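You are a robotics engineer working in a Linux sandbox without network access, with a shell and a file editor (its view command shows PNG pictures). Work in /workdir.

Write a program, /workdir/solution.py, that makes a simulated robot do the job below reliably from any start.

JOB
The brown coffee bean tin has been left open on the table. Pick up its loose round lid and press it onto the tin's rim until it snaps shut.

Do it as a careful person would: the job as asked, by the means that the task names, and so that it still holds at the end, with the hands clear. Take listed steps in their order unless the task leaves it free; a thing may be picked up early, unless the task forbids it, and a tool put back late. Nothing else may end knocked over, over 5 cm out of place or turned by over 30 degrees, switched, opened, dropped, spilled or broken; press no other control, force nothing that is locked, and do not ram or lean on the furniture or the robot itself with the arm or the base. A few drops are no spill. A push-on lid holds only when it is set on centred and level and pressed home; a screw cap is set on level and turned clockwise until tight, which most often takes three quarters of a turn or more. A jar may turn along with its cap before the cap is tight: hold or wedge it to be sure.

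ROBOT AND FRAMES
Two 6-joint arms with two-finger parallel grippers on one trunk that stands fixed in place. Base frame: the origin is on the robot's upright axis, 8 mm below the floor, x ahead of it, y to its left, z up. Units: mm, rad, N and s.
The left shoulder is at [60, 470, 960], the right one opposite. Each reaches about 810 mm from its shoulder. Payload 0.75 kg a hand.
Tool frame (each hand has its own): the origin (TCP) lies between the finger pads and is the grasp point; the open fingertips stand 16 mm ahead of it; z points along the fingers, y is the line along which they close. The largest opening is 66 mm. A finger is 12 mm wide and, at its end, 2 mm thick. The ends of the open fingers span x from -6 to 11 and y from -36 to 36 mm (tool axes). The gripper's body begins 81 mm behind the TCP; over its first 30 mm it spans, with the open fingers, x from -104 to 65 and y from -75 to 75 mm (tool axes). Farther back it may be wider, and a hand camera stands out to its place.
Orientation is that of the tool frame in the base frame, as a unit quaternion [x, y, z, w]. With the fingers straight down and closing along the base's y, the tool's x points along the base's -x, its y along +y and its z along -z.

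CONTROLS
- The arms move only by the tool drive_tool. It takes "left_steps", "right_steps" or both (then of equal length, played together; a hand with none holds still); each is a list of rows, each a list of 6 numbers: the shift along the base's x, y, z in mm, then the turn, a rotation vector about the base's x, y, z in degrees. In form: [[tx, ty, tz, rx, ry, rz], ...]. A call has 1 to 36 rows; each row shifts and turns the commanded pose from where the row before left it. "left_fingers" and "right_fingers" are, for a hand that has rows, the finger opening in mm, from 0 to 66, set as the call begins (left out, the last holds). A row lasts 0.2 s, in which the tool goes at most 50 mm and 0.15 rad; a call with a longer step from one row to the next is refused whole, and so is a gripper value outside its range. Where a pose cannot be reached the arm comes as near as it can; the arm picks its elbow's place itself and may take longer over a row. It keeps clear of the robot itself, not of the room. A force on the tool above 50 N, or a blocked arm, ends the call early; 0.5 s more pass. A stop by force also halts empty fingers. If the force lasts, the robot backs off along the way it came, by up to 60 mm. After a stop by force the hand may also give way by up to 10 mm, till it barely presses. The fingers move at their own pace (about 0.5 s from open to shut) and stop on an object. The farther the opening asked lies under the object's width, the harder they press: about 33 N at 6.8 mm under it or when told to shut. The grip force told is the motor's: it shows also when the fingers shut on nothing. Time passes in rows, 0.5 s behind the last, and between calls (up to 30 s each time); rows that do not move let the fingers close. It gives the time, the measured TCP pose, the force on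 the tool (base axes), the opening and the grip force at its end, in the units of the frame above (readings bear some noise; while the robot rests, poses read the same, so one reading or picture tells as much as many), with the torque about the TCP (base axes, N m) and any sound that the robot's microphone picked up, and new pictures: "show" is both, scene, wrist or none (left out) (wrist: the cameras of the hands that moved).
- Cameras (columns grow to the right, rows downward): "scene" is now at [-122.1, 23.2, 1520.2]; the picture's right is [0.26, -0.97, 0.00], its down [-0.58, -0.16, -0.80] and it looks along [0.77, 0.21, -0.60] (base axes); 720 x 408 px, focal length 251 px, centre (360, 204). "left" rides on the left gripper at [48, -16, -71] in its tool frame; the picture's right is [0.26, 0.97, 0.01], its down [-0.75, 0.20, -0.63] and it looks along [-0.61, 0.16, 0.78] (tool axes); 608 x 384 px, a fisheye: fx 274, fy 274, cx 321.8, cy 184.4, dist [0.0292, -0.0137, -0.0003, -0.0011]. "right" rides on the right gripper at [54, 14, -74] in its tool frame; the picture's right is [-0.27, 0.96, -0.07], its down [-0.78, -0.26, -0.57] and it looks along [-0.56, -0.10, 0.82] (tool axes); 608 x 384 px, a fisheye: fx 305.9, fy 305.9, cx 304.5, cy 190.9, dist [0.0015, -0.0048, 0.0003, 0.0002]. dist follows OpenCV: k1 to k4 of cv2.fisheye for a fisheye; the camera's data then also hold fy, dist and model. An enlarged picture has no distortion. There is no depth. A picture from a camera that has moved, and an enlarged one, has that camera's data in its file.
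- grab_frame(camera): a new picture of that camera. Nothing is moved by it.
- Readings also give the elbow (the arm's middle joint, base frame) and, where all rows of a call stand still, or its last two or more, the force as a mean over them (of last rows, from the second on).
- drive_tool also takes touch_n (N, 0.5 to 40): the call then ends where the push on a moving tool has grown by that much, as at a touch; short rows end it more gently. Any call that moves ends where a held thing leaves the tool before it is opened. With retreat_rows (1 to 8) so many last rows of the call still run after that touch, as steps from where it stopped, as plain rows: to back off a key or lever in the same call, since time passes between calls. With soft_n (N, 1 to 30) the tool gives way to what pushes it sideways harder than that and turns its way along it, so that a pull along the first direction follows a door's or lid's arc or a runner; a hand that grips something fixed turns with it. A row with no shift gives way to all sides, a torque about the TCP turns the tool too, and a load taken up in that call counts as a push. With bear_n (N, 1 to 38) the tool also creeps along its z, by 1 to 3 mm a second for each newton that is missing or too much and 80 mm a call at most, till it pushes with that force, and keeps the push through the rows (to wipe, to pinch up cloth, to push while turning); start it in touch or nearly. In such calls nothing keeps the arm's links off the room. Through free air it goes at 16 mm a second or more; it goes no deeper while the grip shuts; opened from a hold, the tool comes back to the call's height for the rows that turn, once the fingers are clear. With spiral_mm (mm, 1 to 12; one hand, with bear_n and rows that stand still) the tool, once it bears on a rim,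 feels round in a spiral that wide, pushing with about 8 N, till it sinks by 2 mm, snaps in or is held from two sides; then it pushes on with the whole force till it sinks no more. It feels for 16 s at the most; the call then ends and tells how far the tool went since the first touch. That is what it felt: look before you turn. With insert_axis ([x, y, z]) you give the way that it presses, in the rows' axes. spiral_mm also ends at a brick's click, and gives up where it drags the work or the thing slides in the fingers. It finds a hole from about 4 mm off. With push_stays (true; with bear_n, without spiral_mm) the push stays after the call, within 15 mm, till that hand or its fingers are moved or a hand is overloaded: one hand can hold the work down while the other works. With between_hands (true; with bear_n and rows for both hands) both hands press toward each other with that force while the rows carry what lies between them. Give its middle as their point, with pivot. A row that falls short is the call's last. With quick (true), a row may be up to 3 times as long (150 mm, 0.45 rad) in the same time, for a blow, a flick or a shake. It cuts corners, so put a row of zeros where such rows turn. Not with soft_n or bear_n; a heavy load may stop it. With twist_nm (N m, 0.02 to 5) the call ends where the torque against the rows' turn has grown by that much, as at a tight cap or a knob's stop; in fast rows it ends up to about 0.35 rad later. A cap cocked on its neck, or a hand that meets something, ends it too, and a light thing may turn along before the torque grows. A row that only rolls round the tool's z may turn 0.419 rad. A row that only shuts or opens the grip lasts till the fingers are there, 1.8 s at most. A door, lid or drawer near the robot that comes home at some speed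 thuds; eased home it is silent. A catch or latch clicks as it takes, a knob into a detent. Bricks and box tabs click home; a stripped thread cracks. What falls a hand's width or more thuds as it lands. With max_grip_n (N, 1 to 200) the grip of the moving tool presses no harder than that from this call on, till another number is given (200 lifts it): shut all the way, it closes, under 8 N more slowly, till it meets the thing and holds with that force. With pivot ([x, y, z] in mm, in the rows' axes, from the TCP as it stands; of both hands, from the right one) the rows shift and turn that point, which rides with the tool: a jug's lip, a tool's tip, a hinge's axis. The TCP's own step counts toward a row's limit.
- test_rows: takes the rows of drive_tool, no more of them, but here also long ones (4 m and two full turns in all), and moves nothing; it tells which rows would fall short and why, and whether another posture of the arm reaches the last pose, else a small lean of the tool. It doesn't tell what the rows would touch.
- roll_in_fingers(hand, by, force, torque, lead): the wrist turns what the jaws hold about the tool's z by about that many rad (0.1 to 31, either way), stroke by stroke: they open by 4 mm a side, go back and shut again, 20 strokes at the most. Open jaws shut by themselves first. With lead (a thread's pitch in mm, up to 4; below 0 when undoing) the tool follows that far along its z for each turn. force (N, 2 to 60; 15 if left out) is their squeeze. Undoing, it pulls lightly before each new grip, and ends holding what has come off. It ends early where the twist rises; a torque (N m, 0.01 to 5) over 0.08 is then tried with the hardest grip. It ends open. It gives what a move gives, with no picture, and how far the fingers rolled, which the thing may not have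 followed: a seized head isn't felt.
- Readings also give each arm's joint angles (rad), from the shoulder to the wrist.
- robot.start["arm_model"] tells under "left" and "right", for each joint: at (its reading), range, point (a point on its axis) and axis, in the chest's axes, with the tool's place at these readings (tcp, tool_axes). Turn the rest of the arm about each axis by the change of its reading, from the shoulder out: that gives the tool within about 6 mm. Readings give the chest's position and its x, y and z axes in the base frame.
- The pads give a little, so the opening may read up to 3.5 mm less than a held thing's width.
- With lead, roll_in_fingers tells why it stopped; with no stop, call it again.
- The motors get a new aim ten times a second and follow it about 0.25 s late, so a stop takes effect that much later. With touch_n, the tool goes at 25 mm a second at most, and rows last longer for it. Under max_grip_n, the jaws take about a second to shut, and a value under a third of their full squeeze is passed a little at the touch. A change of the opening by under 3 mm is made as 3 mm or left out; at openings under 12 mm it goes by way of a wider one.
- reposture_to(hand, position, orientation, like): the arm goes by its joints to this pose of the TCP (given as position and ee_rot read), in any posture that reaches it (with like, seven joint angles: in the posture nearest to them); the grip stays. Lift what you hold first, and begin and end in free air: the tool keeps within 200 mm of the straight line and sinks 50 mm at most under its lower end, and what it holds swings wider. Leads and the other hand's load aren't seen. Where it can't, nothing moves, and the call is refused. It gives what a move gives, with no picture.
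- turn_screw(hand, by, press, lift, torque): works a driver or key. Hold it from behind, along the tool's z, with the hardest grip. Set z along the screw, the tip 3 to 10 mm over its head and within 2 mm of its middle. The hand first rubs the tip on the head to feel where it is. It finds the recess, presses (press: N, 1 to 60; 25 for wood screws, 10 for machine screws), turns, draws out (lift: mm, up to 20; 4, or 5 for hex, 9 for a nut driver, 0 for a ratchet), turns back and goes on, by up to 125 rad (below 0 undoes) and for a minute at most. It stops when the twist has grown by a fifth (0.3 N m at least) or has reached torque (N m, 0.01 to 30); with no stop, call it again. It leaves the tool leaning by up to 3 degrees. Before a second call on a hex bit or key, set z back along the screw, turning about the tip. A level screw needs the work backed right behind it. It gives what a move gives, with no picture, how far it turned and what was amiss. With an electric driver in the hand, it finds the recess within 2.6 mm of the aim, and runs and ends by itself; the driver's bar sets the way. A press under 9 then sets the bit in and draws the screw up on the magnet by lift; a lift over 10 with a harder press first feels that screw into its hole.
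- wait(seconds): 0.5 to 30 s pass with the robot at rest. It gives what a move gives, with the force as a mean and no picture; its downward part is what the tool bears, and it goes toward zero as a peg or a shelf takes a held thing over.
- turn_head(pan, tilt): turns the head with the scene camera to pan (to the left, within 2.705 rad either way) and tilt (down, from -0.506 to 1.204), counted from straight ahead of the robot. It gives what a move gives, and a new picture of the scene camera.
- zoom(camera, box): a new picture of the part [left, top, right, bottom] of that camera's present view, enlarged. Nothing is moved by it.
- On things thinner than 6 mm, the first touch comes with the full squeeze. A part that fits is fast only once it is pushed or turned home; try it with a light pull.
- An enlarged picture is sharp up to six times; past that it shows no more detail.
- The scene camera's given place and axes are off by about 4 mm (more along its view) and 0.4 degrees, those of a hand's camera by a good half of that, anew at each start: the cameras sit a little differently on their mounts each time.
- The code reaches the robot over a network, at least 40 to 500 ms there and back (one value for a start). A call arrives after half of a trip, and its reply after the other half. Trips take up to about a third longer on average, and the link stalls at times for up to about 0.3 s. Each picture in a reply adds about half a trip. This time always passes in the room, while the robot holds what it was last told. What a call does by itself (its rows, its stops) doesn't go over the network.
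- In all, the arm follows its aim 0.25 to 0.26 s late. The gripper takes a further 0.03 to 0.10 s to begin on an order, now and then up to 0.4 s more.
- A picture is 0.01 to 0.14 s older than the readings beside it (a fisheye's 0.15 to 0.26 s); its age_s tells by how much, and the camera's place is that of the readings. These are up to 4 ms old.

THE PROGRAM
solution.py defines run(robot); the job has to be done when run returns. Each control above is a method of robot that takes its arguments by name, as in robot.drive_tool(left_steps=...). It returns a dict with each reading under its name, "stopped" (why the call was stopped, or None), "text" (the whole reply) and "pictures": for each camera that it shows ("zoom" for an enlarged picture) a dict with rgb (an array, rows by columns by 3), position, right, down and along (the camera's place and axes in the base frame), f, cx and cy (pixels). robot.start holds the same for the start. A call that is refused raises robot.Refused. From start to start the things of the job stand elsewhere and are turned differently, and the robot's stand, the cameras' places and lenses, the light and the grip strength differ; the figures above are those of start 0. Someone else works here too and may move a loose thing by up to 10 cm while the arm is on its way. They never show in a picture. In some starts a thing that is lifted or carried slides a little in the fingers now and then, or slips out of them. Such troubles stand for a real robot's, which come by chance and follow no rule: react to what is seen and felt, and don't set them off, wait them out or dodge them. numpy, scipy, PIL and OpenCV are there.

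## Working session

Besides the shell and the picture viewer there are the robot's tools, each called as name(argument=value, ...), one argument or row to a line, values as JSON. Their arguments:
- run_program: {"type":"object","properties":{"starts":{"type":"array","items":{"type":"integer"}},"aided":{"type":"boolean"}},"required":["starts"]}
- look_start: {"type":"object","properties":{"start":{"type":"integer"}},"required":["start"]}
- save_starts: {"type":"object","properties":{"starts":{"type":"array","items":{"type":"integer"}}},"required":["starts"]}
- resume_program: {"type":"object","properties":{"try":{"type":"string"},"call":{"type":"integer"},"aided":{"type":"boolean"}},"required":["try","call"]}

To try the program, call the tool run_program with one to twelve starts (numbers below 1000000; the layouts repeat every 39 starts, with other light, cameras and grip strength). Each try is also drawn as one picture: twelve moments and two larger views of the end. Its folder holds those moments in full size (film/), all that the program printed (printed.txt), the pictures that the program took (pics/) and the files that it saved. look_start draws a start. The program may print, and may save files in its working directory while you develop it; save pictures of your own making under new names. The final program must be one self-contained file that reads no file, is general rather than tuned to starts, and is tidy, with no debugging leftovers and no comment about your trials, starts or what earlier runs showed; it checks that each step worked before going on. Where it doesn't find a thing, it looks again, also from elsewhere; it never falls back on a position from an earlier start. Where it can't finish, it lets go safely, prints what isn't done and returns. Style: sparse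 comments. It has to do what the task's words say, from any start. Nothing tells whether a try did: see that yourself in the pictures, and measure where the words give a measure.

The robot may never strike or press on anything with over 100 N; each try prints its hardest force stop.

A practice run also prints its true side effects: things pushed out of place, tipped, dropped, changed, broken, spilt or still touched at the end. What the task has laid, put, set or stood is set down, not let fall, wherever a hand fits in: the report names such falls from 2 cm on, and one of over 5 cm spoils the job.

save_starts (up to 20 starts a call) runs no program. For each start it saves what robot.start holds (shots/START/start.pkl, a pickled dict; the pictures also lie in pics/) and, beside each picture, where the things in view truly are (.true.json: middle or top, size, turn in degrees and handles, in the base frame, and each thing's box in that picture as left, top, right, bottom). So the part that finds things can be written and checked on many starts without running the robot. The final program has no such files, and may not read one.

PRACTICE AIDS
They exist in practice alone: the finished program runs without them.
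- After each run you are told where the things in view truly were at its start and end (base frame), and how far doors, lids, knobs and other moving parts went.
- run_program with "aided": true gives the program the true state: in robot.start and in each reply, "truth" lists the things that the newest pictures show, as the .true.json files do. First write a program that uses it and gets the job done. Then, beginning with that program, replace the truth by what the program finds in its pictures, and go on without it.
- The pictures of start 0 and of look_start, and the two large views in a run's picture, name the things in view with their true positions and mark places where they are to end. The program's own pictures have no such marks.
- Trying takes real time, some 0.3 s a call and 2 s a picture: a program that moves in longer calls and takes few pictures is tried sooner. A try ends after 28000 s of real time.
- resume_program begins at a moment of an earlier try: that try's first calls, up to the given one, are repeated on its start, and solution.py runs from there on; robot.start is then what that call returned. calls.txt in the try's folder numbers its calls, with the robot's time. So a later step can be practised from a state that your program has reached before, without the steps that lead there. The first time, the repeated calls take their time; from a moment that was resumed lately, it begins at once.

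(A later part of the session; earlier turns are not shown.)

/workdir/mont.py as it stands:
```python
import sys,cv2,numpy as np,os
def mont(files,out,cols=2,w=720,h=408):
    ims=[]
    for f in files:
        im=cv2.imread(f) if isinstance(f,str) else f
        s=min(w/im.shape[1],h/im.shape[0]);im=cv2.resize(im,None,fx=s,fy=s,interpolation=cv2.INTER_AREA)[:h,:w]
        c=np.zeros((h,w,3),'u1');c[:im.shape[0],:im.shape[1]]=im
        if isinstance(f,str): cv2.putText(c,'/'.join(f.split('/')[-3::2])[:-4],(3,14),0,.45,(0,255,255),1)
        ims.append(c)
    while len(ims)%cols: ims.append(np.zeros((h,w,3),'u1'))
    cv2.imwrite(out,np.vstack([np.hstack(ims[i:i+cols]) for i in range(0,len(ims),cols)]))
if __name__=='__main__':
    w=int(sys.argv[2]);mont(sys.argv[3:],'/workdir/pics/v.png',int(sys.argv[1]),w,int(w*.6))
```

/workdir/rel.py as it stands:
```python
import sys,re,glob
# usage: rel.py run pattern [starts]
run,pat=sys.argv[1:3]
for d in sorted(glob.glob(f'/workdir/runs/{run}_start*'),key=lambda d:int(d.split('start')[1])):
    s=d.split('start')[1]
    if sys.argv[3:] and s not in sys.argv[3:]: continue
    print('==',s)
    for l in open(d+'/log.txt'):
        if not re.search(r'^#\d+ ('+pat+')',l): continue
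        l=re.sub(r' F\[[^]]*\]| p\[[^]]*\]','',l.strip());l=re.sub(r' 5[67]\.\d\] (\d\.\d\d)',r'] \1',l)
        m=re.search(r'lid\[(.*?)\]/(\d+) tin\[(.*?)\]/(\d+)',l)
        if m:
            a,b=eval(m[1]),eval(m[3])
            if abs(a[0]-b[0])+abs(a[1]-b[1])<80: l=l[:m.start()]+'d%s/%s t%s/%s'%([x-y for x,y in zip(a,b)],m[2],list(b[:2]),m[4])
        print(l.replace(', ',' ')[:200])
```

```bash
cd /workdir && python3 rel.py 038 'DROP|SETBACK|open|pushed|pressed|straighten|droop|shove|after|behind' | cut -c1-170 | awk '{k=$2$3$4$5$6; if(k!=p) print; p=k}'
```

```text
== 0
#20 after l err[-0.0 1.3 0.0] w0.0 | 20.21 || lid[475 71 734]/0 tin[528 -124 786]/0
#37 DROP r err[1.1 -1.7 59.4] w10.9 |  || d[-12 -11 193]/6 t[528 -124]/0
#41 SETBACK the lid slipped out of the fingers || d[18 4 64]/180 t[528 -124]/0
#54 behind r err[-0.8 -0.3 -0.5] w0.0 | [16.9 -8.6 46.2] 0.56 None || d[18 4 64]/180 t[528 -124]/0
#57 behind r err[1.5 -1.2 0.0] w0.0 | [13.8 3.3 45.1] 0.74 None || d[18 4 64]/180 t[528 -124]/0
#60 behind r err[0.3 -0.7 -0.7] w0.0 | [4.9 5.8 13.7] 0.79 None || d[18 4 64]/180 t[528 -124]/0
#60 SETBACK the lid is not in sight || d[18 4 64]/180 t[528 -124]/0
#72 behind r err[0.5 0.4 -0.2] w0.0 | [12.8 8.2 47.9] 0.36 None || d[18 4 64]/180 t[528 -124]/0
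#75 behind r err[0.1 -1.9 0.5] w0.0 | [-3.0 15.2 18.6] 0.67 None || d[18 4 64]/180 t[528 -124]/0
#78 behind r err[0.2 -1.4 0.4] w0.0 | [13.2 0.1 37.3] 0.42 None || d[18 4 64]/180 t[528 -124]/0
#78 SETBACK the lid is not in sight || d[18 4 64]/180 t[528 -124]/0
#90 behind r err[0.4 -0.9 1.6] w0.0 | [10.8 4.2 50.8] 0.46 None || d[18 4 64]/180 t[528 -124]/0
#93 behind r err[-1.2 -1.0 -1.0] w0.0 | [13.4 2.8 46.3] 0.67 None || d[18 4 64]/180 t[528 -124]/0
#96 behind r err[0.9 0.5 0.6] w0.0 | [3.8 8.4 8.9] 0.70 None || d[18 4 64]/180 t[528 -124]/0
#96 SETBACK the lid is not in sight || d[18 4 64]/180 t[528 -124]/0
#108 behind r err[-0.1 -0.3 0.4] w0.0 | [21.0 -11.4 44.5] 0.53 None || d[18 4 64]/180 t[528 -124]/0
#111 behind r err[0.1 -0.2 -1.2] w0.0 | [0.0 0.0 0.0] 0.00 None || d[18 4 64]/180 t[528 -124]/0
#114 behind r err[-0.3 0.9 -1.3] w0.0 | [23.5 1.1 15.9] 0.75 None || d[18 4 64]/180 t[528 -124]/0
#114 SETBACK the lid is not in sight || d[18 4 64]/180 t[528 -124]/0
#126 behind r err[-0.4 -0.6 1.4] w0.0 | [25.0 -6.7 38.6] 0.60 None || d[18 4 64]/180 t[528 -124]/0
#129 behind r err[-0.8 0.6 -2.0] w0.0 | [-5.5 4.5 -14.9] 0.70 None || d[18 4 64]/180 t[528 -124]/0
#132 behind r err[0.2 0.9 0.9] w0.0 | [4.1 5.5 11.5] 0.66 None || d[18 4 64]/180 t[528 -124]/0
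#132 SETBACK the lid is not in sight || d[18 4 64]/180 t[528 -124]/0
#144 behind r err[0.5 -1.1 0.6] w0.0 | [14.3 11.2 46.0] 0.36 None || d[18 4 64]/180 t[528 -124]/0
#147 behind r err[-0.3 -1.4 -0.7] w0.0 | [14.7 7.7 22.6] 0.81 None || d[18 4 64]/180 t[528 -124]/0
#150 behind r err[0.5 -0.7 -0.1] w0.0 | [5.3 6.6 13.9] 0.69 None || d[18 4 64]/180 t[528 -124]/0
#150 SETBACK the lid is not in sight || d[18 4 64]/180 t[528 -124]/0
#162 behind r err[-0.4 0.0 1.0] w0.0 | [21.6 -9.5 42.7] 0.56 None || d[18 4 64]/180 t[528 -124]/0
#165 behind r err[0.4 0.8 -0.5] w0.0 | [1.1 18.3 39.7] 0.50 None || d[18 4 64]/180 t[528 -124]/0
#168 behind r err[-0.4 -1.0 0.5] w0.0 | [4.1 2.4 14.1] 0.71 None || d[18 4 64]/180 t[528 -124]/0
#168 SETBACK the lid is not in sight || d[18 4 64]/180 t[528 -124]/0
#180 behind r err[1.7 -0.9 -0.4] w0.0 | [17.8 11.7 38.2] 0.36 None || d[18 4 64]/180 t[528 -124]/0
#183 behind r err[-0.0 -2.4 0.8] w0.0 | [11.9 2.4 45.7] 0.60 None || d[18 4 64]/180 t[528 -124]/0
#186 behind r err[-1.0 -0.8 -1.3] w0.0 | [7.2 0.5 23.3] 0.45 None || d[18 4 64]/180 t[528 -124]/0
#186 SETBACK the lid is not in sight || d[18 4 64]/180 t[528 -124]/0
#198 behind r err[2.8 0.0 0.9] w0.0 | [19.5 -7.7 53.1] 0.62 None || d[18 4 64]/180 t[528 -124]/0
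#201 behind r err[-2.0 -1.5 0.2] w0.0 | [14.1 3.3 44.7] 0.67 None || d[18 4 64]/180 t[528 -124]/0
#204 behind r err[-0.0 0.4 0.7] w0.0 | [3.1 7.4 10.4] 0.62 None || d[18 4 64]/180 t[528 -124]/0
#204 SETBACK the lid is not in sight || d[18 4 64]/180 t[528 -124]/0
#216 behind r err[-1.9 0.6 0.2] w0.0 | [12.6 9.2 49.3] 0.36 None || d[18 4 64]/180 t[528 -124]/0
#219 behind r err[-0.7 0.0 2.1] w0.0 | [9.1 3.1 50.7] 0.64 None || d[18 4 64]/180 t[528 -124]/0
#222 behind r err[1.1 1.4 -1.3] w0.0 | [12.3 -1.1 33.1] 0.41 None || d[18 4 64]/180 t[528 -124]/0
#222 SETBACK the lid is not in sight || d[18 4 64]/180 t[528 -124]/0
#234 behind r err[-1.7 -0.3 -1.5] w0.0 | [11.1 6.4 48.2] 0.31 None || d[18 4 64]/180 t[528 -124]/0
#237 behind r err[1.3 -0.8 1.0] w0.0 | [9.5 3.4 49.8] 0.60 None || d[18 4 64]/180 t[528 -124]/0
#240 behind r err[0.3 -0.6 -0.1] w0.0 | [4.1 4.2 14.2] 0.68 None || d[18 4 64]/180 t[528 -124]/0
#240 SETBACK the lid is not in sight || d[18 4 64]/180 t[528 -124]/0
#252 behind r err[0.6 -1.9 -0.3] w0.0 | [18.2 -6.4 44.8] 0.58 None || d[18 4 64]/180 t[528 -124]/0
#255 behind r err[-0.4 -0.2 1.5] w0.0 | [13.0 1.2 45.1] 0.59 None || d[18 4 64]/180 t[528 -124]/0
#258 behind r err[0.7 -0.9 1.9] w0.0 | [4.1 4.4 5.6] 0.61 None || d[18 4 64]/180 t[528 -124]/0
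#258 SETBACK the lid is not in sight || d[18 4 64]/180 t[528 -124]/0
#270 behind r err[0.5 -1.1 1.0] w0.0 | [17.4 -5.8 44.9] 0.32 None || d[18 4 64]/180 t[528 -124]/0
#273 behind r err[-0.4 -0.1 -0.7] w0.0 | [15.1 10.3 25.3] 0.94 None || d[18 4 64]/180 t[528 -124]/0
#276 behind r err[0.0 0.7 -2.3] w0.0 | [19.9 0.6 35.9] 0.89 None || d[18 4 64]/180 t[528 -124]/0
#276 SETBACK the lid is not in sight || d[18 4 64]/180 t[528 -124]/0
#288 behind r err[1.1 -2.1 -0.6] w0.0 | [11.5 -4.6 51.0] 0.64 None || d[18 4 64]/180 t[528 -124]/0
#291 behind r err[-0.2 2.1 -1.3] w0.0 | [-3.6 10.1 11.5] 0.66 None || d[18 4 64]/180 t[528 -124]/0
#294 behind r err[-0.1 0.0 2.5] w0.0 | [21.6 -0.3 31.3] 0.86 None || d[18 4 64]/180 t[528 -124]/0
#294 SETBACK the lid is not in sight || d[18 4 64]/180 t[528 -124]/0
#306 behind r err[0.2 -1.3 -0.5] w0.0 | [14.8 8.5 47.3] 0.40 None || d[18 4 64]/180 t[528 -124]/0
#309 behind r err[-0.3 -0.5 0.1] w0.0 | [13.5 7.4 38.2] 0.58 None || d[18 4 64]/180 t[528 -124]/0
#312 behind r err[-1.1 -0.2 -1.2] w0.0 | [6.7 1.1 15.0] 0.64 None || d[18 4 64]/180 t[528 -124]/0
#312 SETBACK the lid is not in sight || d[18 4 64]/180 t[528 -124]/0
#324 behind r err[0.6 0.1 0.6] w0.0 | [0.0 0.0 0.0] 0.00 None || d[18 4 64]/180 t[528 -124]/0
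#327 behind r err[-0.3 -1.7 0.2] w0.0 | [0.9 13.7 34.9] 0.50 None || d[18 4 64]/180 t[528 -124]/0
#330 behind r err[-0.1 -2.4 0.2] w0.0 | [2.4 7.7 9.1] 0.63 None || d[18 4 64]/180 t[528 -124]/0
#330 SETBACK the lid is not in sight || d[18 4 64]/180 t[528 -124]/0
#342 behind r err[-1.3 -1.5 0.9] w0.0 | [9.8 -6.5 41.5] 0.36 None || d[18 4 64]/180 t[528 -124]/0
#345 behind r err[1.7 -2.1 0.2] w0.0 | [7.7 1.6 49.5] 0.58 None || d[18 4 64]/180 t[528 -124]/0
#348 behind r err[-0.7 -0.9 -1.8] w0.0 | [4.4 6.2 12.6] 0.72 None || d[18 4 64]/180 t[528 -124]/0
#348 SETBACK the lid is not in sight || d[18 4 64]/180 t[528 -124]/0
#360 behind r err[-1.5 0.0 0.8] w0.0 | [13.8 9.3 47.7] 0.38 None || d[18 4 64]/180 t[528 -124]/0
#363 behind r err[0.4 -0.7 -2.2] w0.0 | [12.1 7.5 36.0] 0.65 None || d[18 4 64]/180 t[528 -124]/0
#366 behind r err[-0.1 -1.8 0.3] w0.0 | [21.0 -14.7 42.2] 0.39 None || d[18 4 64]/180 t[528 -124]/0
#366 SETBACK the lid is not in sight || d[18 4 64]/180 t[528 -124]/0
#378 behind r err[-0.4 -0.4 1.3] w0.0 | [11.6 8.4 49.0] 0.35 None || d[18 4 64]/180 t[528 -124]/0
#381 behind r err[0.7 0.2 -0.2] w0.0 | [13.3 3.7 44.6] 0.64 None || d[18 4 64]/180 t[528 -124]/0
#384 behind r err[-0.4 -2.9 1.0] w0.0 | [5.2 2.8 11.7] 0.76 None || d[18 4 64]/180 t[528 -124]/0
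#384 SETBACK the lid is not in sight || d[18 4 64]/180 t[528 -124]/0
#396 behind r err[0.5 0.6 -0.1] w0.0 | [22.4 -9.1 42.8] 0.51 None || d[18 4 64]/180 t[528 -124]/0
#399 behind r err[-1.4 1.3 -1.4] w0.0 | [1.4 17.5 39.9] 0.46 None || d[18 4 64]/180 t[528 -124]/0
#402 behind r err[0.0 1.1 0.7] w0.0 | [3.8 2.4 -4.9] 0.81 None || d[18 4 64]/180 t[528 -124]/0
#402 SETBACK the lid is not in sight || d[18 4 64]/180 t[528 -124]/0
#414 behind r err[0.4 0.8 -0.3] w0.0 | [9.4 -0.3 50.6] 0.62 None || d[18 4 64]/180 t[528 -124]/0
#417 behind r err[-0.1 -1.6 1.2] w0.0 | [-3.8 11.3 13.6] 0.64 None || d[18 4 64]/180 t[528 -124]/0
#420 behind r err[1.5 3.2 -3.6] w0.0 | [27.2 0.7 19.4] 0.75 None || d[18 4 64]/180 t[528 -124]/0
#420 SETBACK the lid is not in sight || d[18 4 64]/180 t[528 -124]/0
#432 behind r err[-0.8 1.8 0.3] w0.0 | [15.2 10.2 45.1] 0.35 None || d[18 4 64]/180 t[528 -124]/0
#435 behind r err[-0.0 -1.5 -0.4] w0.0 | [-4.2 8.9 10.0] 0.62 None || d[18 4 64]/180 t[528 -124]/0
#438 behind r err[-0.2 1.4 1.9] w0.0 | [4.7 4.9 12.9] 0.75 None || d[18 4 64]/180 t[528 -124]/0
#438 SETBACK the lid is not in sight || d[18 4 64]/180 t[528 -124]/0
#450 behind r err[0.8 1.7 0.0] w0.0 | [11.6 8.2 49.2] 0.38 None || d[18 4 64]/180 t[528 -124]/0
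#453 behind r err[2.5 -0.4 0.9] w0.0 | [-3.9 10.7 12.7] 0.63 None || d[18 4 64]/180 t[528 -124]/0
#456 behind r err[-0.5 2.9 -0.1] w0.0 | [22.7 0.6 27.6] 1.00 None || d[18 4 64]/180 t[528 -124]/0
#456 SETBACK the lid is not in sight || d[18 4 64]/180 t[528 -124]/0
#468 behind r err[0.5 0.9 -1.8] w0.0 | [23.5 -9.8 49.4] 0.50 None || d[18 4 64]/180 t[528 -124]/0
#471 behind r err[0.3 0.4 -0.6] w0.0 | [6.9 2.2 51.0] 0.57 None || d[18 4 64]/180 t[528 -124]/0
#474 behind r err[-0.2 0.5 2.3] w0.0 | [4.1 6.3 13.6] 0.62 None || d[18 4 64]/180 t[528 -124]/0
#474 SETBACK the lid is not in sight || d[18 4 64]/180 t[528 -124]/0
#486 behind r err[-1.0 -0.9 0.1] w0.0 | [23.7 1.1 29.3] 0.53 None || d[18 4 64]/180 t[528 -124]/0
#490 behind r err[-1.4 -2.2 -0.3] w0.0 | [13.2 1.5 45.7] 0.64 None || d[18 4 64]/180 t[528 -124]/0
#493 behind r err[0.2 0.8 0.5] w0.0 | [5.1 1.6 16.3] 0.46 None || d[18 4 64]/180 t[528 -124]/0
#493 SETBACK the lid is not in sight || d[18 4 64]/180 t[528 -124]/0
#505 behind r err[0.4 0.4 -0.1] w0.0 | [14.9 8.6 47.3] 0.39 None || d[18 4 64]/180 t[528 -124]/0
#508 behind r err[-1.3 1.1 0.4] w0.0 | [2.7 15.4 54.0] 0.51 None || d[18 4 64]/180 t[528 -124]/0
#511 behind r err[0.3 0.0 -1.4] w0.0 | [4.3 6.0 8.7] 0.73 None || d[18 4 64]/180 t[528 -124]/0
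#511 SETBACK the lid is not in sight || d[18 4 64]/180 t[528 -124]/0
#523 behind r err[-0.5 2.7 0.7] w0.0 | [14.2 9.5 47.2] 0.35 None || d[18 4 64]/180 t[528 -124]/0
#526 behind r err[0.5 -1.0 -0.8] w0.0 | [2.7 16.7 39.1] 0.44 None || d[18 4 64]/180 t[528 -124]/0
#529 behind r err[-0.4 0.1 -0.6] w0.0 | [10.6 -0.3 33.3] 0.46 None || d[18 4 64]/180 t[528 -124]/0
#529 SETBACK the lid is not in sight || d[18 4 64]/180 t[528 -124]/0
#541 behind r err[0.5 1.8 1.1] w0.0 | [11.4 -6.2 45.3] 0.45 None || d[18 4 64]/180 t[528 -124]/0
#544 behind r err[-0.5 0.1 0.4] w0.0 | [-6.2 4.6 -15.7] 0.69 None || d[18 4 64]/180 t[528 -124]/0
#547 behind r err[0.3 -0.2 -0.4] w0.0 | [4.3 6.5 13.4] 0.61 None || d[18 4 64]/180 t[528 -124]/0
#547 SETBACK the lid is not in sight || d[18 4 64]/180 t[528 -124]/0
== 1
#20 after r err[0.8 -0.8 -0.4] w0.0 | 23.51 || lid[393 -17 721]/0 tin[552 -267 773]/0
#40 DROP r err[-4.7 1.4 33.8] w10.8 |  || d[-25 -26 118]/18 t[552 -267]/0
#43 droop r err[-1.6 2.1 7.9] w8.9 |  || d[-24 -6 77]/34 t[554 -277]/10
#44 SETBACK the right arm stopped short (stopped in row 4 (right hand): the held thing left the tool; the commanded pose is now the measured one) || lid[717 -346 721]/0 t
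#60 SETBACK the right arm can't reach || lid[717 -346 721]/0 tin[546 -264 773]/0
#69 SETBACK the lid is not where it was || lid[717 -346 721]/0 tin[546 -264 773]/0
#78 SETBACK the brown tin is not in sight || lid[717 -346 721]/0 tin[546 -264 773]/0
#303 SETBACK the lid is not where it was || lid[717 -346 721]/0 tin[546 -264 773]/0
== 6
#20 after l err[-2.9 1.5 -4.7] w0.0 | 26.26 || lid[400 12 728]/0 tin[567 -196 780]/0
#37 DROP r err[-115.9 230.1 -126.6] w11.4 |  || lid[432 25 775]/20 tin[567 -196 780]/0
#41 SETBACK the lid slipped out of the fingers || lid[422 17 728]/0 tin[567 -196 780]/0
#58 after l err[0.8 -3.8 2.9] w0.0 | 23.81 || lid[400 15 728]/0 tin[567 -196 780]/0
#84 open r err[-1.4 -0.6 -0.3] w40.2 |  || d[-8 2 61]/10 t[569 -196]/0
#90 pushed r err[-0.5 2.1 0.8] w0.0 | 3 [-9.8 2.4 0.0] || d[0 0 56]/0 t[572 -197]/0
#109 pressed r err[-0.6 0.0 -0.9] w0.0 | 30 [-0.6 0.0 2.6] || d[0 0 55]/0 t[571 -198]/0
== 7
#20 after l err[0.7 1.1 1.0] w0.0 | 23.16 || lid[462 33 721]/0 tin[475 -265 773]/0
#37 DROP r err[-7.1 347.9 -134.1] w11.0 |  || lid[484 45 759]/21 tin[475 -265 773]/0
#41 SETBACK the lid slipped out of the fingers || lid[497 57 721]/0 tin[475 -265 773]/0
#58 after l err[0.2 -0.7 -1.1] w0.0 | 19.43 || lid[458 57 721]/0 tin[475 -265 773]/0
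#84 open r err[0.5 -0.3 -0.0] w39.8 |  || d[-2 -6 60]/9 t[475 -262]/0
#90 pushed r err[1.6 -1.3 -0.6] w0.0 | 3 [-0.8 -10.1 0.0] || d[0 2 57]/0 t[476 -260]/2
#109 pressed r err[-0.4 0.7 -1.3] w0.0 | 26 [-0.4 0.7 2.2] || d[0 0 55]/0 t[476 -262]/0
== 8
#20 after l err[-1.2 1.5 -1.0] w0.0 | 24.22 || lid[470 57 729]/0 tin[622 -239 781]/0
#37 DROP r err[-74.6 182.5 -63.6] w11.2 |  || lid[537 -54 844]/10 tin[622 -239 781]/0
#41 SETBACK the lid slipped out of the fingers || lid[591 -28 729]/180 tin[622 -239 781]/0
#61 after r err[0.4 0.7 -0.4] w0.0 | 57.24 || lid[511 6 729]/180 tin[622 -239 781]/0
#80 after l err[-0.8 -0.2 0.2] w0.0 | 24.52 || lid[478 2 729]/180 tin[622 -239 781]/0
#106 open r err[0.3 0.2 2.5] w39.7 |  || d[-3 -4 60]/8 t[626 -236]/0
#112 pushed r err[-0.3 -0.7 0.0] w0.0 | 3 [-3.7 -6.6 0.0] || d[0 0 57]/2 t[633 -227]/0
#131 pressed r err[-0.5 -0.7 -0.0] w0.0 | 26 [-0.5 -0.7 -3.1] || d[0 0 55]/0 t[634 -225]/0
== 9
#20 after l err[-0.5 2.4 -1.0] w0.0 | 19.16 || lid[468 35 733]/0 tin[650 -208 785]/0
#37 DROP r err[1.6 1.1 30.2] w10.8 |  || d[-6 -14 161]/5 t[650 -208]/0
#41 SETBACK the lid slipped out of the fingers || lid[693 -125 733]/180 tin[650 -208 785]/0
#46 SETBACK the lid is out of reach || lid[693 -125 733]/180 tin[650 -208 785]/0
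== 12
#20 after l err[-0.9 -0.6 -2.4] w0.0 | 20.25 || lid[556 173 718]/0 tin[474 45 770]/0
#37 DROP l err[46.0 34.3 1.1] w10.9 |  || d[35 42 125]/11 t[474 45]/0
#41 SETBACK the lid slipped out of the fingers || d[35 42 125]/11 t[474 45]/0
#54 behind l err[0.3 0.2 -0.8] w0.0 | [-5.0 6.9 -3.9] 0.83 None || d[35 42 125]/11 t[474 45]/0
#57 behind l err[-0.1 0.0 -0.7] w0.0 | [-2.8 2.0 11.1] 0.81 None || d[35 42 125]/11 t[474 45]/0
#60 behind r err[0.0 -0.6 0.1] w0.0 | [-2.6 2.9 -18.0] 0.94 None || d[35 42 125]/11 t[474 45]/0
#60 SETBACK the lid is not in sight || d[35 42 125]/11 t[474 45]/0
#72 behind l err[1.0 1.2 0.2] w0.0 | [-4.9 7.0 -3.8] 0.85 None || d[35 42 125]/11 t[474 45]/0
#75 behind l err[-0.3 0.5 -0.7] w0.0 | [-4.6 2.8 -17.5] 0.65 None || d[35 42 125]/11 t[474 45]/0
#78 behind r err[-0.2 -0.4 -0.6] w0.0 | [-3.2 4.6 -2.7] 0.92 None || d[35 42 125]/11 t[474 45]/0
#78 SETBACK the lid is not in sight || d[35 42 125]/11 t[474 45]/0
#90 behind l err[-1.1 0.5 -0.6] w0.0 | [-8.0 5.1 2.5] 0.83 None || d[35 42 125]/11 t[474 45]/0
#93 behind l err[0.9 0.3 0.1] w0.0 | [-4.4 -2.8 7.3] 0.97 None || d[35 42 125]/11 t[474 45]/0
#96 behind r err[0.4 1.2 0.3] w0.0 | [-1.3 4.9 -32.5] 0.79 None || d[35 42 125]/11 t[474 45]/0
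#96 SETBACK the lid is not in sight || d[35 42 125]/11 t[474 45]/0
#108 behind l err[0.2 0.9 0.1] w0.0 | [-4.9 2.7 13.7] 1.00 None || d[35 42 125]/11 t[474 45]/0
#111 behind l err[0.8 -0.6 1.0] w0.0 | [2.6 1.4 1.9] 0.77 None || d[35 42 125]/11 t[474 45]/0
#114 behind r err[-0.6 0.0 -1.0] w0.0 | [6.8 5.6 -32.0] 0.89 None || d[35 42 125]/11 t[474 45]/0
#114 SETBACK the lid is not in sight || d[35 42 125]/11 t[474 45]/0
#126 behind l err[-0.3 -0.5 0.3] w0.0 | [0.0 0.0 0.0] 0.00 None || d[35 42 125]/11 t[474 45]/0
< truncated lines 177-238 >
... t[474 45]/0
#402 SETBACK the lid is not in sight || d[35 42 125]/11 t[474 45]/0
#414 behind r err[0.3 -1.5 -0.3] w0.0 | [-0.6 3.9 -9.7] 0.77 None || d[35 42 125]/11 t[474 45]/0
#417 behind l err[0.3 -1.5 0.1] w0.0 | [2.0 1.7 2.4] 0.87 None || d[35 42 125]/11 t[474 45]/0
#420 behind r err[0.3 0.5 -0.2] w0.0 | [-3.9 0.1 6.3] 0.88 None || d[35 42 125]/11 t[474 45]/0
#420 SETBACK the lid is not in sight || d[35 42 125]/11 t[474 45]/0
#432 behind l err[-0.5 1.2 -0.6] w0.0 | [-2.1 8.1 -3.7] 0.82 None || d[35 42 125]/11 t[474 45]/0
#435 behind l err[-0.1 -0.1 0.7] w0.0 | [16.2 -10.4 -17.0] 0.61 None || d[35 42 125]/11 t[474 45]/0
#438 behind r err[-0.3 -1.0 -0.0] w0.0 | [0.3 2.7 -21.9] 0.86 None || d[35 42 125]/11 t[474 45]/0
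#438 SETBACK the lid is not in sight || d[35 42 125]/11 t[474 45]/0
#450 behind l err[1.3 -0.3 1.2] w0.0 | [-6.0 3.5 -0.3] 0.78 None || d[35 42 125]/11 t[474 45]/0
#453 behind l err[0.2 -0.1 0.3] w0.0 | [9.8 2.5 -6.7] 0.75 None || d[35 42 125]/11 t[474 45]/0
#456 behind r err[-1.1 0.0 0.0] w0.0 | [-4.1 -0.9 7.0] 0.82 None || d[35 42 125]/11 t[474 45]/0
#456 SETBACK the lid is not in sight || d[35 42 125]/11 t[474 45]/0
#468 behind l err[-0.2 0.2 -0.7] w0.0 | [-4.5 5.0 -0.4] 0.85 None || d[35 42 125]/11 t[474 45]/0
#471 behind l err[-0.3 0.1 1.0] w0.0 | [-6.1 4.3 2.3] 0.78 None || d[35 42 125]/11 t[474 45]/0
#474 behind r err[0.7 -0.2 0.9] w0.0 | [-0.3 5.4 -30.0] 0.80 None || d[35 42 125]/11 t[474 45]/0
#474 SETBACK the lid is not in sight || d[35 42 125]/11 t[474 45]/0
#486 behind l err[-0.2 -0.1 -0.4] w0.0 | [-13.0 -2.2 -4.6] 0.57 None || d[35 42 125]/11 t[474 45]/0
#489 behind l err[-0.2 -0.7 -0.5] w0.0 | [-0.6 -2.6 2.7] 0.94 None || d[35 42 125]/11 t[474 45]/0
#492 behind r err[0.6 -0.1 -1.1] w0.0 | [-1.1 -2.0 -0.6] 0.77 None || d[35 42 125]/11 t[474 45]/0
#492 SETBACK the lid is not in sight || d[35 42 125]/11 t[474 45]/0
#504 behind l err[0.9 0.7 -0.5] w0.0 | [-4.6 6.1 9.3] 0.62 None || d[35 42 125]/11 t[474 45]/0
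#507 behind l err[0.6 -0.5 0.8] w0.0 | [3.2 -1.8 0.2] 0.82 None || d[35 42 125]/11 t[474 45]/0
#510 behind r err[0.1 -0.5 -0.9] w0.0 | [1.0 1.4 2.7] 0.90 None || d[35 42 125]/11 t[474 45]/0
#510 SETBACK the lid is not in sight || d[35 42 125]/11 t[474 45]/0
#522 behind l err[0.2 -0.6 -0.1] w0.0 | [-16.9 -7.0 -28.0] 0.61 None || d[35 42 125]/11 t[474 45]/0
#525 behind l err[-0.3 0.7 -0.2] w0.0 | [-2.2 6.5 0.8] 0.82 None || d[35 42 125]/11 t[474 45]/0
#528 behind r err[-1.3 0.1 0.8] w0.0 | [-1.1 9.2 -2.3] 0.81 None || d[35 42 125]/11 t[474 45]/0
#528 SETBACK the lid is not in sight || d[35 42 125]/11 t[474 45]/0
#540 behind l err[0.3 -0.7 -0.0] w0.0 | [-5.0 5.6 8.8] 0.69 None || d[35 42 125]/11 t[474 45]/0
#543 behind l err[-1.4 -1.2 -0.1] w0.0 | [9.2 -6.8 -9.7] 0.68 None || d[35 42 125]/11 t[474 45]/0
#546 behind r err[0.5 -0.8 0.3] w0.0 | [-2.0 4.1 -17.4] 0.90 None || d[35 42 125]/11 t[474 45]/0
#546 SETBACK the lid is not in sight || d[35 42 125]/11 t[474 45]/0
== 15
#20 after l err[2.0 -1.1 1.0] w0.0 | 21.65 || lid[535 149 728]/0 tin[455 48 780]/0
#42 DROP l err[-0.2 2.7 23.9] w10.9 |  || d[-10 12 105]/8 t[455 48]/0
#50 open l err[0.0 -0.8 0.6] w40.0 |  || d[-26 32 56]/19 t[500 48]/0
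#52 SETBACK the lid stayed in the fingers || lid[461 93 843]/1 tin[500 48 780]/0
#67 open l err[0.4 0.1 0.4] w40.0 |  || d[-14 14 60]/13 t[505 44]/0
#73 pushed l err[0.5 0.4 0.3] w0.0 | 3 [-10.9 12.8 0.0] || d[0 0 56]/0 t[507 42]/0
#89 pressed l err[-0.5 -0.4 0.2] w0.0 | 15 [-0.5 -0.4 2.8] || d[0 0 55]/0 t[505 41]/0
== 21
#20 after l err[1.5 -1.2 4.8] w0.0 | 28.29 || lid[502 40 729]/0 tin[692 -197 781]/0
#37 DROP r err[-80.5 195.6 -86.1] w11.2 |  || lid[599 -9 824]/11 tin[692 -197 781]/0
#41 SETBACK the lid slipped out of the fingers || lid[653 -51 729]/180 tin[692 -197 781]/0
#46 SETBACK the lid is out of reach || lid[653 -51 729]/180 tin[692 -197 781]/0
== 36
#20 after l err[-1.0 0.1 -1.2] w0.0 | 16.88 || lid[595 253 734]/0 tin[426 38 786]/0
#37 DROP l err[69.0 43.6 -24.7] w10.8 |  || lid[494 96 890]/5 tin[426 38 786]/0
#41 SETBACK the lid slipped out of the fingers || lid[507 75 734]/180 tin[426 38 786]/0
#59 after l err[-2.1 -1.3 0.2] w0.0 | 20.83 || lid[473 144 734]/180 tin[425 38 786]/0
#88 open l err[-1.0 0.1 -0.2] w39.8 |  || d[-1 4 60]/8 t[426 35]/0
#94 pushed l err[0.6 0.4 2.4] w0.0 | 3 [-1.7 7.3 0.0] || d[0 -1 56]/1 t[427 31]/0
#109 pressed l err[-0.6 -0.9 0.5] w0.0 | 12 [-0.6 -0.9 3.2] || d[0 0 55]/0 t[428 29]/0
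== 38
#20 after l err[0.9 1.0 -0.3] w0.0 | 21.37 || lid[447 6 725]/0 tin[570 -149 777]/0
#40 DROP r err[-5.8 -0.1 39.5] w11.1 |  || d[-16 -21 134]/5 t[570 -149]/0
#43 SETBACK the lid slipped out of the fingers || d[-29 -11 82]/43 t[570 -149]/0
#56 behind r err[1.3 2.7 2.3] w0.0 | [3.6 2.2 -5.9] 0.48 None || d[-29 -11 82]/43 t[570 -149]/0
#59 behind r err[-1.0 -0.2 0.9] w0.0 | [3.1 -0.5 -3.3] 0.77 None || d[-29 -11 82]/43 t[570 -149]/0
#62 behind r err[3.2 1.3 1.1] w0.0 | [7.0 -0.0 -0.6] 0.75 None || d[-29 -11 82]/43 t[570 -149]/0
#62 SETBACK the lid is not in sight || d[-29 -11 82]/43 t[570 -149]/0
#74 behind r err[-0.0 1.2 0.4] w0.0 | [5.6 5.2 -8.7] 0.44 None || d[-29 -11 82]/43 t[570 -149]/0
#77 behind r err[-1.2 -1.0 -2.1] w0.0 | [3.9 -6.2 -10.9] 0.90 None || d[-29 -11 82]/43 t[570 -149]/0
#80 behind r err[1.1 1.2 -0.4] w0.0 | [7.0 1.6 -0.2] 0.86 None || d[-29 -11 82]/43 t[570 -149]/0
#80 SETBACK the lid is not in sight || d[-29 -11 82]/43 t[570 -149]/0
#92 behind r err[0.9 1.6 -1.2] w0.0 | [5.8 -0.1 -4.1] 0.72 None || d[-29 -11 82]/43 t[570 -149]/0
#95 behind r err[-1.6 -0.9 -2.9] w0.0 | [3.9 -2.0 4.1] 1.00 None || d[-29 -11 82]/43 t[570 -149]/0
#98 behind r err[0.4 -0.2 1.5] w0.0 | [7.0 1.7 -3.2] 0.73 None || d[-29 -11 82]/43 t[570 -149]/0
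#98 SETBACK the lid is not in sight || d[-29 -11 82]/43 t[570 -149]/0
#110 behind r err[-0.9 -0.1 -0.8] w0.0 | [0.0 0.0 0.0] 0.00 None || d[-29 -11 82]/43 t[570 -149]/0
#113 behind r err[-0.8 -0.6 1.2] w0.0 | [3.4 -6.2 -11.9] 0.90 None || d[-29 -11 82]/43 t[570 -149]/0
#116 behind r err[0.9 0.1 0.6] w0.0 | [6.2 -0.6 -2.6] 0.83 None || d[-29 -11 82]/43 t[570 -149]/0
#116 SETBACK the lid is not in sight || d[-29 -11 82]/43 t[570 -149]/0
#128 behind r err[-0.6 -1.1 -0.9] w0.0 | [5.4 1.6 -1.3] 0.58 None || d[-29 -11 82]/43 t[570 -149]/0
#131 behind r err[-2.2 -0.2 0.3] w0.0 | [2.2 -1.5 -3.0] 0.99 None || d[-29 -11 82]/43 t[570 -149]/0
#134 behind r err[0.1 -1.5 0.4] w0.0 | [5.7 2.4 -2.4] 0.77 None || d[-29 -11 82]/43 t[570 -149]/0
#134 SETBACK the lid is not in sight || d[-29 -11 82]/43 t[570 -149]/0
#146 behind r err[1.3 -1.1 -0.8] w0.0 | [4.2 -1.3 -8.9] 0.91 None || d[-29 -11 82]/43 t[570 -149]/0
#149 behind r err[0.6 -1.2 2.5] w0.0 | [5.3 -2.0 -5.6] 0.82 None || d[-29 -11 82]/43 t[570 -149]/0
#152 behind r err[-0.1 0.0 -1.7] w0.0 | [6.6 2.9 -2.9] 0.89 None || d[-29 -11 82]/43 t[570 -149]/0
#152 SETBACK the lid is not in sight || d[-29 -11 82]/43 t[570 -149]/0
#164 behind r err[-0.7 -0.1 -1.7] w0.0 | [6.1 -0.8 -4.3] 0.82 None || d[-29 -11 82]/43 t[570 -149]/0
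#167 behind r err[1.6 1.5 0.8] w0.0 | [3.4 -1.3 -0.4] 0.84 None || d[-29 -11 82]/43 t[570 -149]/0
#170 behind r err[0.2 0.3 0.7] w0.0 | [6.8 -1.1 -16.3] 0.64 None || d[-29 -11 82]/43 t[570 -149]/0
#170 SETBACK the lid is not in sight || d[-29 -11 82]/43 t[570 -149]/0
#182 behind r err[-1.3 0.1 -1.2] w0.0 | [-13.9 6.8 16.0] 0.36 None || d[-29 -11 82]/43 t[570 -149]/0
#185 behind r err[-1.4 0.5 -0.2] w0.0 | [4.4 -1.5 -0.4] 0.89 None || d[-29 -11 82]/43 t[570 -149]/0
#188 behind r err[0.7 -0.3 0.0] w0.0 | [6.4 -0.5 -2.1] 0.60 None || d[-29 -11 82]/43 t[570 -149]/0
#188 SETBACK the lid is not in sight || d[-29 -11 82]/43 t[570 -149]/0
#200 behind r err[-0.2 -0.4 1.3] w0.0 | [3.5 -0.9 -10.8] 0.92 None || d[-29 -11 82]/43 t[570 -149]/0
#203 behind r err[0.1 -0.5 -1.1] w0.0 | [3.7 -6.0 -11.1] 0.89 None || d[-29 -11 82]/43 t[570 -149]/0
#206 behind r err[1.8 -1.5 0.4] w0.0 | [6.2 1.9 -5.4] 0.75 None || d[-29 -11 82]/43 t[570 -149]/0
#206 SETBACK the lid is not in sight || d[-29 -11 82]/43 t[570 -149]/0
#218 behind r err[-1.0 -1.5 -0.3] w0.0 | [1.8 7.9 -14.1] 0.47 None || d[-29 -11 82]/43 t[570 -149]/0
#221 behind r err[1.6 0.0 -0.1] w0.0 | [5.5 -2.4 -4.1] 0.92 None || d[-29 -11 82]/43 t[570 -149]/0
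#224 behind r err[1.7 0.0 -1.2] w0.0 | [14.1 6.4 -18.9] 0.74 None || d[-29 -11 82]/43 t[570 -149]/0
#224 SETBACK the lid is not in sight || d[-29 -11 82]/43 t[570 -149]/0
#236 behind r err[-1.6 -0.2 0.2] w0.0 | [6.8 1.6 -1.7] 0.85 None || d[-29 -11 82]/43 t[570 -149]/0
#239 behind r err[-0.3 0.1 -0.2] w0.0 | [3.0 -0.3 -5.2] 0.76 None || d[-29 -11 82]/43 t[570 -149]/0
#242 behind r err[-0.4 -0.2 0.6] w0.0 | [6.7 2.6 -3.3] 0.86 None || d[-29 -11 82]/43 t[570 -149]/0
#242 SETBACK the lid is not in sight || d[-29 -11 82]/43 t[570 -149]/0
#254 behind r err[0.8 -0.7 0.0] w0.0 | [3.1 2.4 -6.4] 0.46 None || d[-29 -11 82]/43 t[570 -149]/0
#257 behind r err[-1.2 1.7 -4.3] w0.0 | [6.0 -1.8 -3.9] 0.94 None || d[-29 -11 82]/43 t[570 -149]/0
#260 behind r err[-1.0 0.8 0.6] w0.0 | [5.6 1.7 -3.3] 0.68 None || d[-29 -11 82]/43 t[570 -149]/0
#260 SETBACK the lid is not in sight || d[-29 -11 82]/43 t[570 -149]/0
#272 behind r err[1.7 -1.2 -0.2] w0.0 | [5.9 -0.3 -4.7] 0.75 None || d[-29 -11 82]/43 t[570 -149]/0
#275 behind r err[-1.2 -2.7 1.6] w0.0 | [4.8 -1.7 -4.9] 0.83 None || d[-29 -11 82]/43 t[570 -149]/0
#278 behind r err[-0.1 1.6 1.1] w0.0 | [7.3 4.7 -13.6] 0.87 None || d[-29 -11 82]/43 t[570 -149]/0
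#278 SETBACK the lid is not in sight || d[-29 -11 82]/43 t[570 -149]/0
#290 behind r err[1.2 -1.2 -1.4] w0.0 | [4.4 2.2 -9.6] 0.68 None || d[-29 -11 82]/43 t[570 -149]/0
#293 behind r err[-0.3 1.7 -0.2] w0.0 | [5.2 -3.3 -3.9] 0.93 None || d[-29 -11 82]/43 t[570 -149]/0
#296 behind r err[-0.1 1.2 0.5] w0.0 | [5.8 2.2 -3.4] 0.63 None || d[-29 -11 82]/43 t[570 -149]/0
#296 SETBACK the lid is not in sight || d[-29 -11 82]/43 t[570 -149]/0
#308 behind r err[-0.9 0.3 -0.4] w0.0 | [3.5 2.4 -7.2] 0.52 None || d[-29 -11 82]/43 t[570 -149]/0
#311 behind r err[0.2 0.5 1.2] w0.0 | [4.1 -6.1 -11.7] 0.95 None || d[-29 -11 82]/43 t[570 -149]/0
#314 behind r err[0.6 -0.8 1.1] w0.0 | [6.1 1.7 -2.6] 0.81 None || d[-29 -11 82]/43 t[570 -149]/0
#314 SETBACK the lid is not in sight || d[-29 -11 82]/43 t[570 -149]/0
#326 behind r err[0.7 0.4 -1.8] w0.0 | [4.7 -1.6 -8.0] 0.89 None || d[-29 -11 82]/43 t[570 -149]/0
#329 behind r err[1.4 -0.6 1.0] w0.0 | [4.1 -5.7 -11.6] 0.91 None || d[-29 -11 82]/43 t[570 -149]/0
#332 behind r err[1.0 0.0 0.0] w0.0 | [6.6 -0.1 -2.5] 0.90 None || d[-29 -11 82]/43 t[570 -149]/0
#332 SETBACK the lid is not in sight || d[-29 -11 82]/43 t[570 -149]/0
#344 behind r err[0.1 -0.3 0.6] w0.0 | [4.9 1.0 -1.4] 0.68 None || d[-29 -11 82]/43 t[570 -149]/0
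#347 behind r err[-1.3 -1.0 -2.1] w0.0 | [5.4 -1.7 -5.3] 0.79 None || d[-29 -11 82]/43 t[570 -149]/0
#350 behind r err[0.4 -0.1 0.6] w0.0 | [6.0 3.8 2.6] 0.74 None || d[-29 -11 82]/43 t[570 -149]/0
#350 SETBACK the lid is not in sight || d[-29 -11 82]/43 t[570 -149]/0
#362 behind r err[2.2 1.6 -0.5] w0.0 | [4.9 2.1 -8.3] 0.62 None || d[-29 -11 82]/43 t[570 -149]/0
#365 behind r err[-1.5 0.7 0.6] w0.0 | [3.8 -1.7 1.7] 0.89 None || d[-29 -11 82]/43 t[570 -149]/0
#368 behind r err[0.9 -0.8 1.5] w0.0 | [6.9 1.9 -1.4] 0.85 None || d[-29 -11 82]/43 t[570 -149]/0
#368 SETBACK the lid is not in sight || d[-29 -11 82]/43 t[570 -149]/0
#380 behind r err[-0.6 -0.5 -1.0] w0.0 | [4.3 -1.6 -8.7] 0.90 None || d[-29 -11 82]/43 t[570 -149]/0
#383 behind r err[-0.2 0.9 -0.1] w0.0 | [0.0 0.0 0.0] 0.00 None || d[-29 -11 82]/43 t[570 -149]/0
#386 behind r err[0.1 -0.9 -2.0] w0.0 | [9.2 2.0 -13.1] 0.92 None || d[-29 -11 82]/43 t[570 -149]/0
#386 SETBACK the lid is not in sight || d[-29 -11 82]/43 t[570 -149]/0
#398 behind r err[0.3 -0.1 0.5] w0.0 | [3.3 2.5 -8.2] 0.50 None || d[-29 -11 82]/43 t[570 -149]/0
#401 behind r err[-0.2 0.2 1.4] w0.0 | [4.8 -3.2 -4.0] 0.95 None || d[-29 -11 82]/43 t[570 -149]/0
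#404 behind r err[0.7 -0.6 -0.5] w0.0 | [6.8 1.3 -0.6] 0.82 None || d[-29 -11 82]/43 t[570 -149]/0
#404 SETBACK the lid is not in sight || d[-29 -11 82]/43 t[570 -149]/0
#416 behind r err[-2.3 -1.3 -1.5] w0.0 | [7.1 5.4 -12.6] 0.67 None || d[-29 -11 82]/43 t[570 -149]/0
#419 behind r err[-0.1 0.5 -0.9] w0.0 | [4.7 -2.4 -4.8] 0.91 None || d[-29 -11 82]/43 t[570 -149]/0
#422 behind r err[0.2 -0.1 -1.8] w0.0 | [6.7 2.0 -10.8] 0.78 None || d[-29 -11 82]/43 t[570 -149]/0
#422 SETBACK the lid is not in sight || d[-29 -11 82]/43 t[570 -149]/0
#434 behind r err[-1.3 -2.4 -0.4] w0.0 | [5.2 1.4 -1.7] 0.61 None || d[-29 -11 82]/43 t[570 -149]/0
#437 behind r err[0.3 -0.9 0.9] w0.0 | [3.4 -5.9 -10.9] 0.93 None || d[-29 -11 82]/43 t[570 -149]/0
#440 behind r err[-0.0 0.1 1.1] w0.0 | [8.4 1.5 -12.4] 0.93 None || d[-29 -11 82]/43 t[570 -149]/0
#440 SETBACK the lid is not in sight || d[-29 -11 82]/43 t[570 -149]/0
#452 behind r err[0.2 -0.4 1.6] w0.0 | [4.0 -0.3 -0.7] 0.58 None || d[-29 -11 82]/43 t[570 -149]/0
#455 behind r err[0.1 0.2 -1.4] w0.0 | [0.0 0.0 0.0] 0.00 None || d[-29 -11 82]/43 t[570 -149]/0
#458 behind r err[2.0 -0.7 0.3] w0.0 | [7.3 2.5 -0.2] 0.85 None || d[-29 -11 82]/43 t[570 -149]/0
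#458 SETBACK the lid is not in sight || d[-29 -11 82]/43 t[570 -149]/0
#470 behind r err[-1.4 0.8 -0.6] w0.0 | [5.2 5.1 -3.5] 0.73 None || d[-29 -11 82]/43 t[570 -149]/0
#473 behind r err[1.1 0.5 0.0] w0.0 | [3.1 -1.6 -2.7] 0.92 None || d[-29 -11 82]/43 t[570 -149]/0
#476 behind r err[-2.4 1.3 -1.2] w0.0 | [7.1 1.9 -2.9] 0.78 None || d[-29 -11 82]/43 t[570 -149]/0
#476 SETBACK the lid is not in sight || d[-29 -11 82]/43 t[570 -149]/0
#488 behind r err[1.8 -1.0 1.6] w0.0 | [6.6 0.7 -3.8] 0.75 None || d[-29 -11 82]/43 t[570 -149]/0
#491 behind r err[-0.9 -0.1 0.6] w0.0 | [4.1 1.3 -1.6] 1.00 None || d[-29 -11 82]/43 t[570 -149]/0
#494 behind r err[0.1 0.5 1.5] w0.0 | [7.3 2.6 0.4] 0.83 None || d[-29 -11 82]/43 t[570 -149]/0
#494 SETBACK the lid is not in sight || d[-29 -11 82]/43 t[570 -149]/0
#506 behind r err[-0.9 0.0 -0.1] w0.0 | [8.4 1.2 0.2] 0.85 None || d[-29 -11 82]/43 t[570 -149]/0
#509 behind r err[1.7 1.1 1.2] w0.0 | [0.0 0.0 0.0] 0.00 None || d[-29 -11 82]/43 t[570 -149]/0
#512 behind r err[-0.8 -2.1 0.3] w0.0 | [6.9 1.3 -13.4] 0.77 None || d[-29 -11 82]/43 t[570 -149]/0
#512 SETBACK the lid is not in sight || d[-29 -11 82]/43 t[570 -149]/0
#524 behind r err[-2.1 -0.3 -1.0] w0.0 | [3.8 2.8 -12.8] 0.92 None || d[-29 -11 82]/43 t[570 -149]/0
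#527 behind r err[1.8 0.4 0.5] w0.0 | [3.7 -1.8 -2.3] 1.00 None || d[-29 -11 82]/43 t[570 -149]/0
#530 behind r err[0.7 -0.3 -0.1] w0.0 | [5.4 2.2 -2.9] 0.76 None || d[-29 -11 82]/43 t[570 -149]/0
#530 SETBACK the lid is not in sight || d[-29 -11 82]/43 t[570 -149]/0
#542 behind r err[-0.8 1.1 0.7] w0.0 | [3.6 2.5 -6.3] 0.47 None || d[-29 -11 82]/43 t[570 -149]/0
#545 behind r err[0.1 -0.7 -0.6] w0.0 | [0.0 0.0 0.0] 0.00 None || d[-29 -11 82]/43 t[570 -149]/0
#548 behind r err[-0.0 1.0 -0.3] w0.0 | [12.3 4.8 -16.2] 0.79 None || d[-29 -11 82]/43 t[570 -149]/0
#548 SETBACK the lid is not in sight || d[-29 -11 82]/43 t[570 -149]/0
```

```bash
cd /workdir && python3 rel.py 038 '.' 1 | sed -n 18,40p | cut -c1-200; ls runs/038_start1/fit0[5-7]*.jpg | tr '\n' ' '
```

```text
#37 confirm [0.1 0.1 -0.0] 0.79 0.62 || d[-25 -25 124]/18 t[552 -267]/0
#38 sight r err[0.2 0.1 -0.0] w10.8 | tin 14 [5.6 3.3 -1.3] [0.0 1.3] 0.79 0.90 || d[-25 -25 124]/18 t[552 -267]/0
#40 DROP r err[-4.7 1.4 33.8] w10.8 |  || d[-25 -26 118]/18 t[552 -267]/0
#43 droop r err[-1.6 2.1 7.9] w8.9 |  || d[-24 -6 77]/34 t[554 -277]/10
#44 ['heard: thud' 'stopped in row 4 (right hand): the held thing left the tool; the commanded pose is now the measured one']
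#44 SETBACK the right arm stopped short (stopped in row 4 (right hand): the held thing left the tool; the commanded pose is now the measured one) || lid[717 -346 721]/0 tin[546 -264 773]/0
#49 on tin [-21.6 12.5 7.8] [-8.0 10.1 55.8] 0.48 1.00 0.86 || lid[717 -346 721]/0 tin[546 -264 773]/0
#49 survey 0.00 [544.2 -269.2 830.6] 0.96 [714.6 -352.9 725.8] 337.01 [662.2 190.0 833.6] || lid[717 -346 721]/0 tin[546 -264 773]/0
#52 sight r err[-0.2 -0.1 -0.4] w0.0 | lid 14 [6.4 0.4 -1.6] [0.5 -1.2] 1.00 0.23 || lid[717 -346 721]/0 tin[546 -264 773]/0
#54 sight r err[-1.3 0.5 0.8] w0.0 | lid 14 [6.4 1.5 -5.1] [0.3 -0.6] 0.96 0.31 || lid[717 -346 721]/0 tin[546 -264 773]/0
#56 sight r err[-1.0 0.6 0.6] w0.0 | lid 4 [4.0 -3.6 3.6] [-1.5 -0.2] 1.00 0.30 || lid[717 -346 721]/0 tin[546 -264 773]/0
#56 slide r err[-1.0 0.6 0.6] w0.0 | 337.01 337.01 0.00 [-314.4 -207.2 -0.0] [0.3 -0.7 0.3 0.1 1.1 -0.3] 40.00 || lid[717 -346 721]/0 tin[546 -264 773]/0
#59 touch r err[1.6 -0.5 1.3] w0.0 | [1.6 -0.5 9.1] || lid[717 -346 721]/0 tin[546 -264 773]/0
#60 SETBACK the right arm can't reach || lid[717 -346 721]/0 tin[546 -264 773]/0
#63 on tin [-12.9 1.4 1.5] [5.2 -2.5] 0.82 0.95 0.08 || lid[717 -346 721]/0 tin[546 -264 773]/0
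#63 survey 0.00 [616.3 -300.5 830.6] 0.40 [603.4 -299.1 832.2] 227.01 [656.2 189.9 833.6] || lid[717 -346 721]/0 tin[546 -264 773]/0
#65 sight r err[-1.2 0.5 -0.1] w0.0 | lid 14 [57.5 -32.1 -17.5] [13.7 -8.4 55.0] 0.33 0.64 || lid[717 -346 721]/0 tin[546 -264 773]/0
#67 sight r err[1.3 0.5 3.2] w0.0 | lid 14 [102.9 -50.1 -110.7] [4.2 -1.9] 1.00 1.00 || lid[717 -346 721]/0 tin[546 -264 773]/0
#69 sight r err[1.8 -1.7 1.8] w0.0 | lid 14 [103.8 -49.0 -110.7] [3.8 -2.4] 1.00 1.00 || lid[717 -346 721]/0 tin[546 -264 773]/0
#69 SETBACK the lid is not where it was || lid[717 -346 721]/0 tin[546 -264 773]/0
#78 SETBACK the brown tin is not in sight || lid[717 -346 721]/0 tin[546 -264 773]/0
#87 SETBACK the brown tin is not in sight || lid[717 -346 721]/0 tin[546 -264 773]/0
#96 SETBACK the brown tin is not in sight || lid[717 -346 721]/0 tin[546 -264 773]/0
runs/038_start1/fit052.jpg runs/038_start1/fit054.jpg runs/038_start1/fit056.jpg runs/038_start1/fit062.jpg runs/038_start1/fit063.jpg runs/038_start1/fit065.jpg runs/038_start1/fit067.jpg runs/038_start1/fit069.jpg runs/038_start1/fit071.jpg runs/038_start1/fit072.jpg runs/038_start1/fit074.jpg runs/038_start1/fit075.jpg runs/038_start1/fit077.jpg runs/038_start1/fit078.jpg 
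```

```bash
cd /workdir && python3 mont.py 3 600 runs/038_start1/fit0{48,52,56,62,63,72}.jpg
```

```text
(no output)
```

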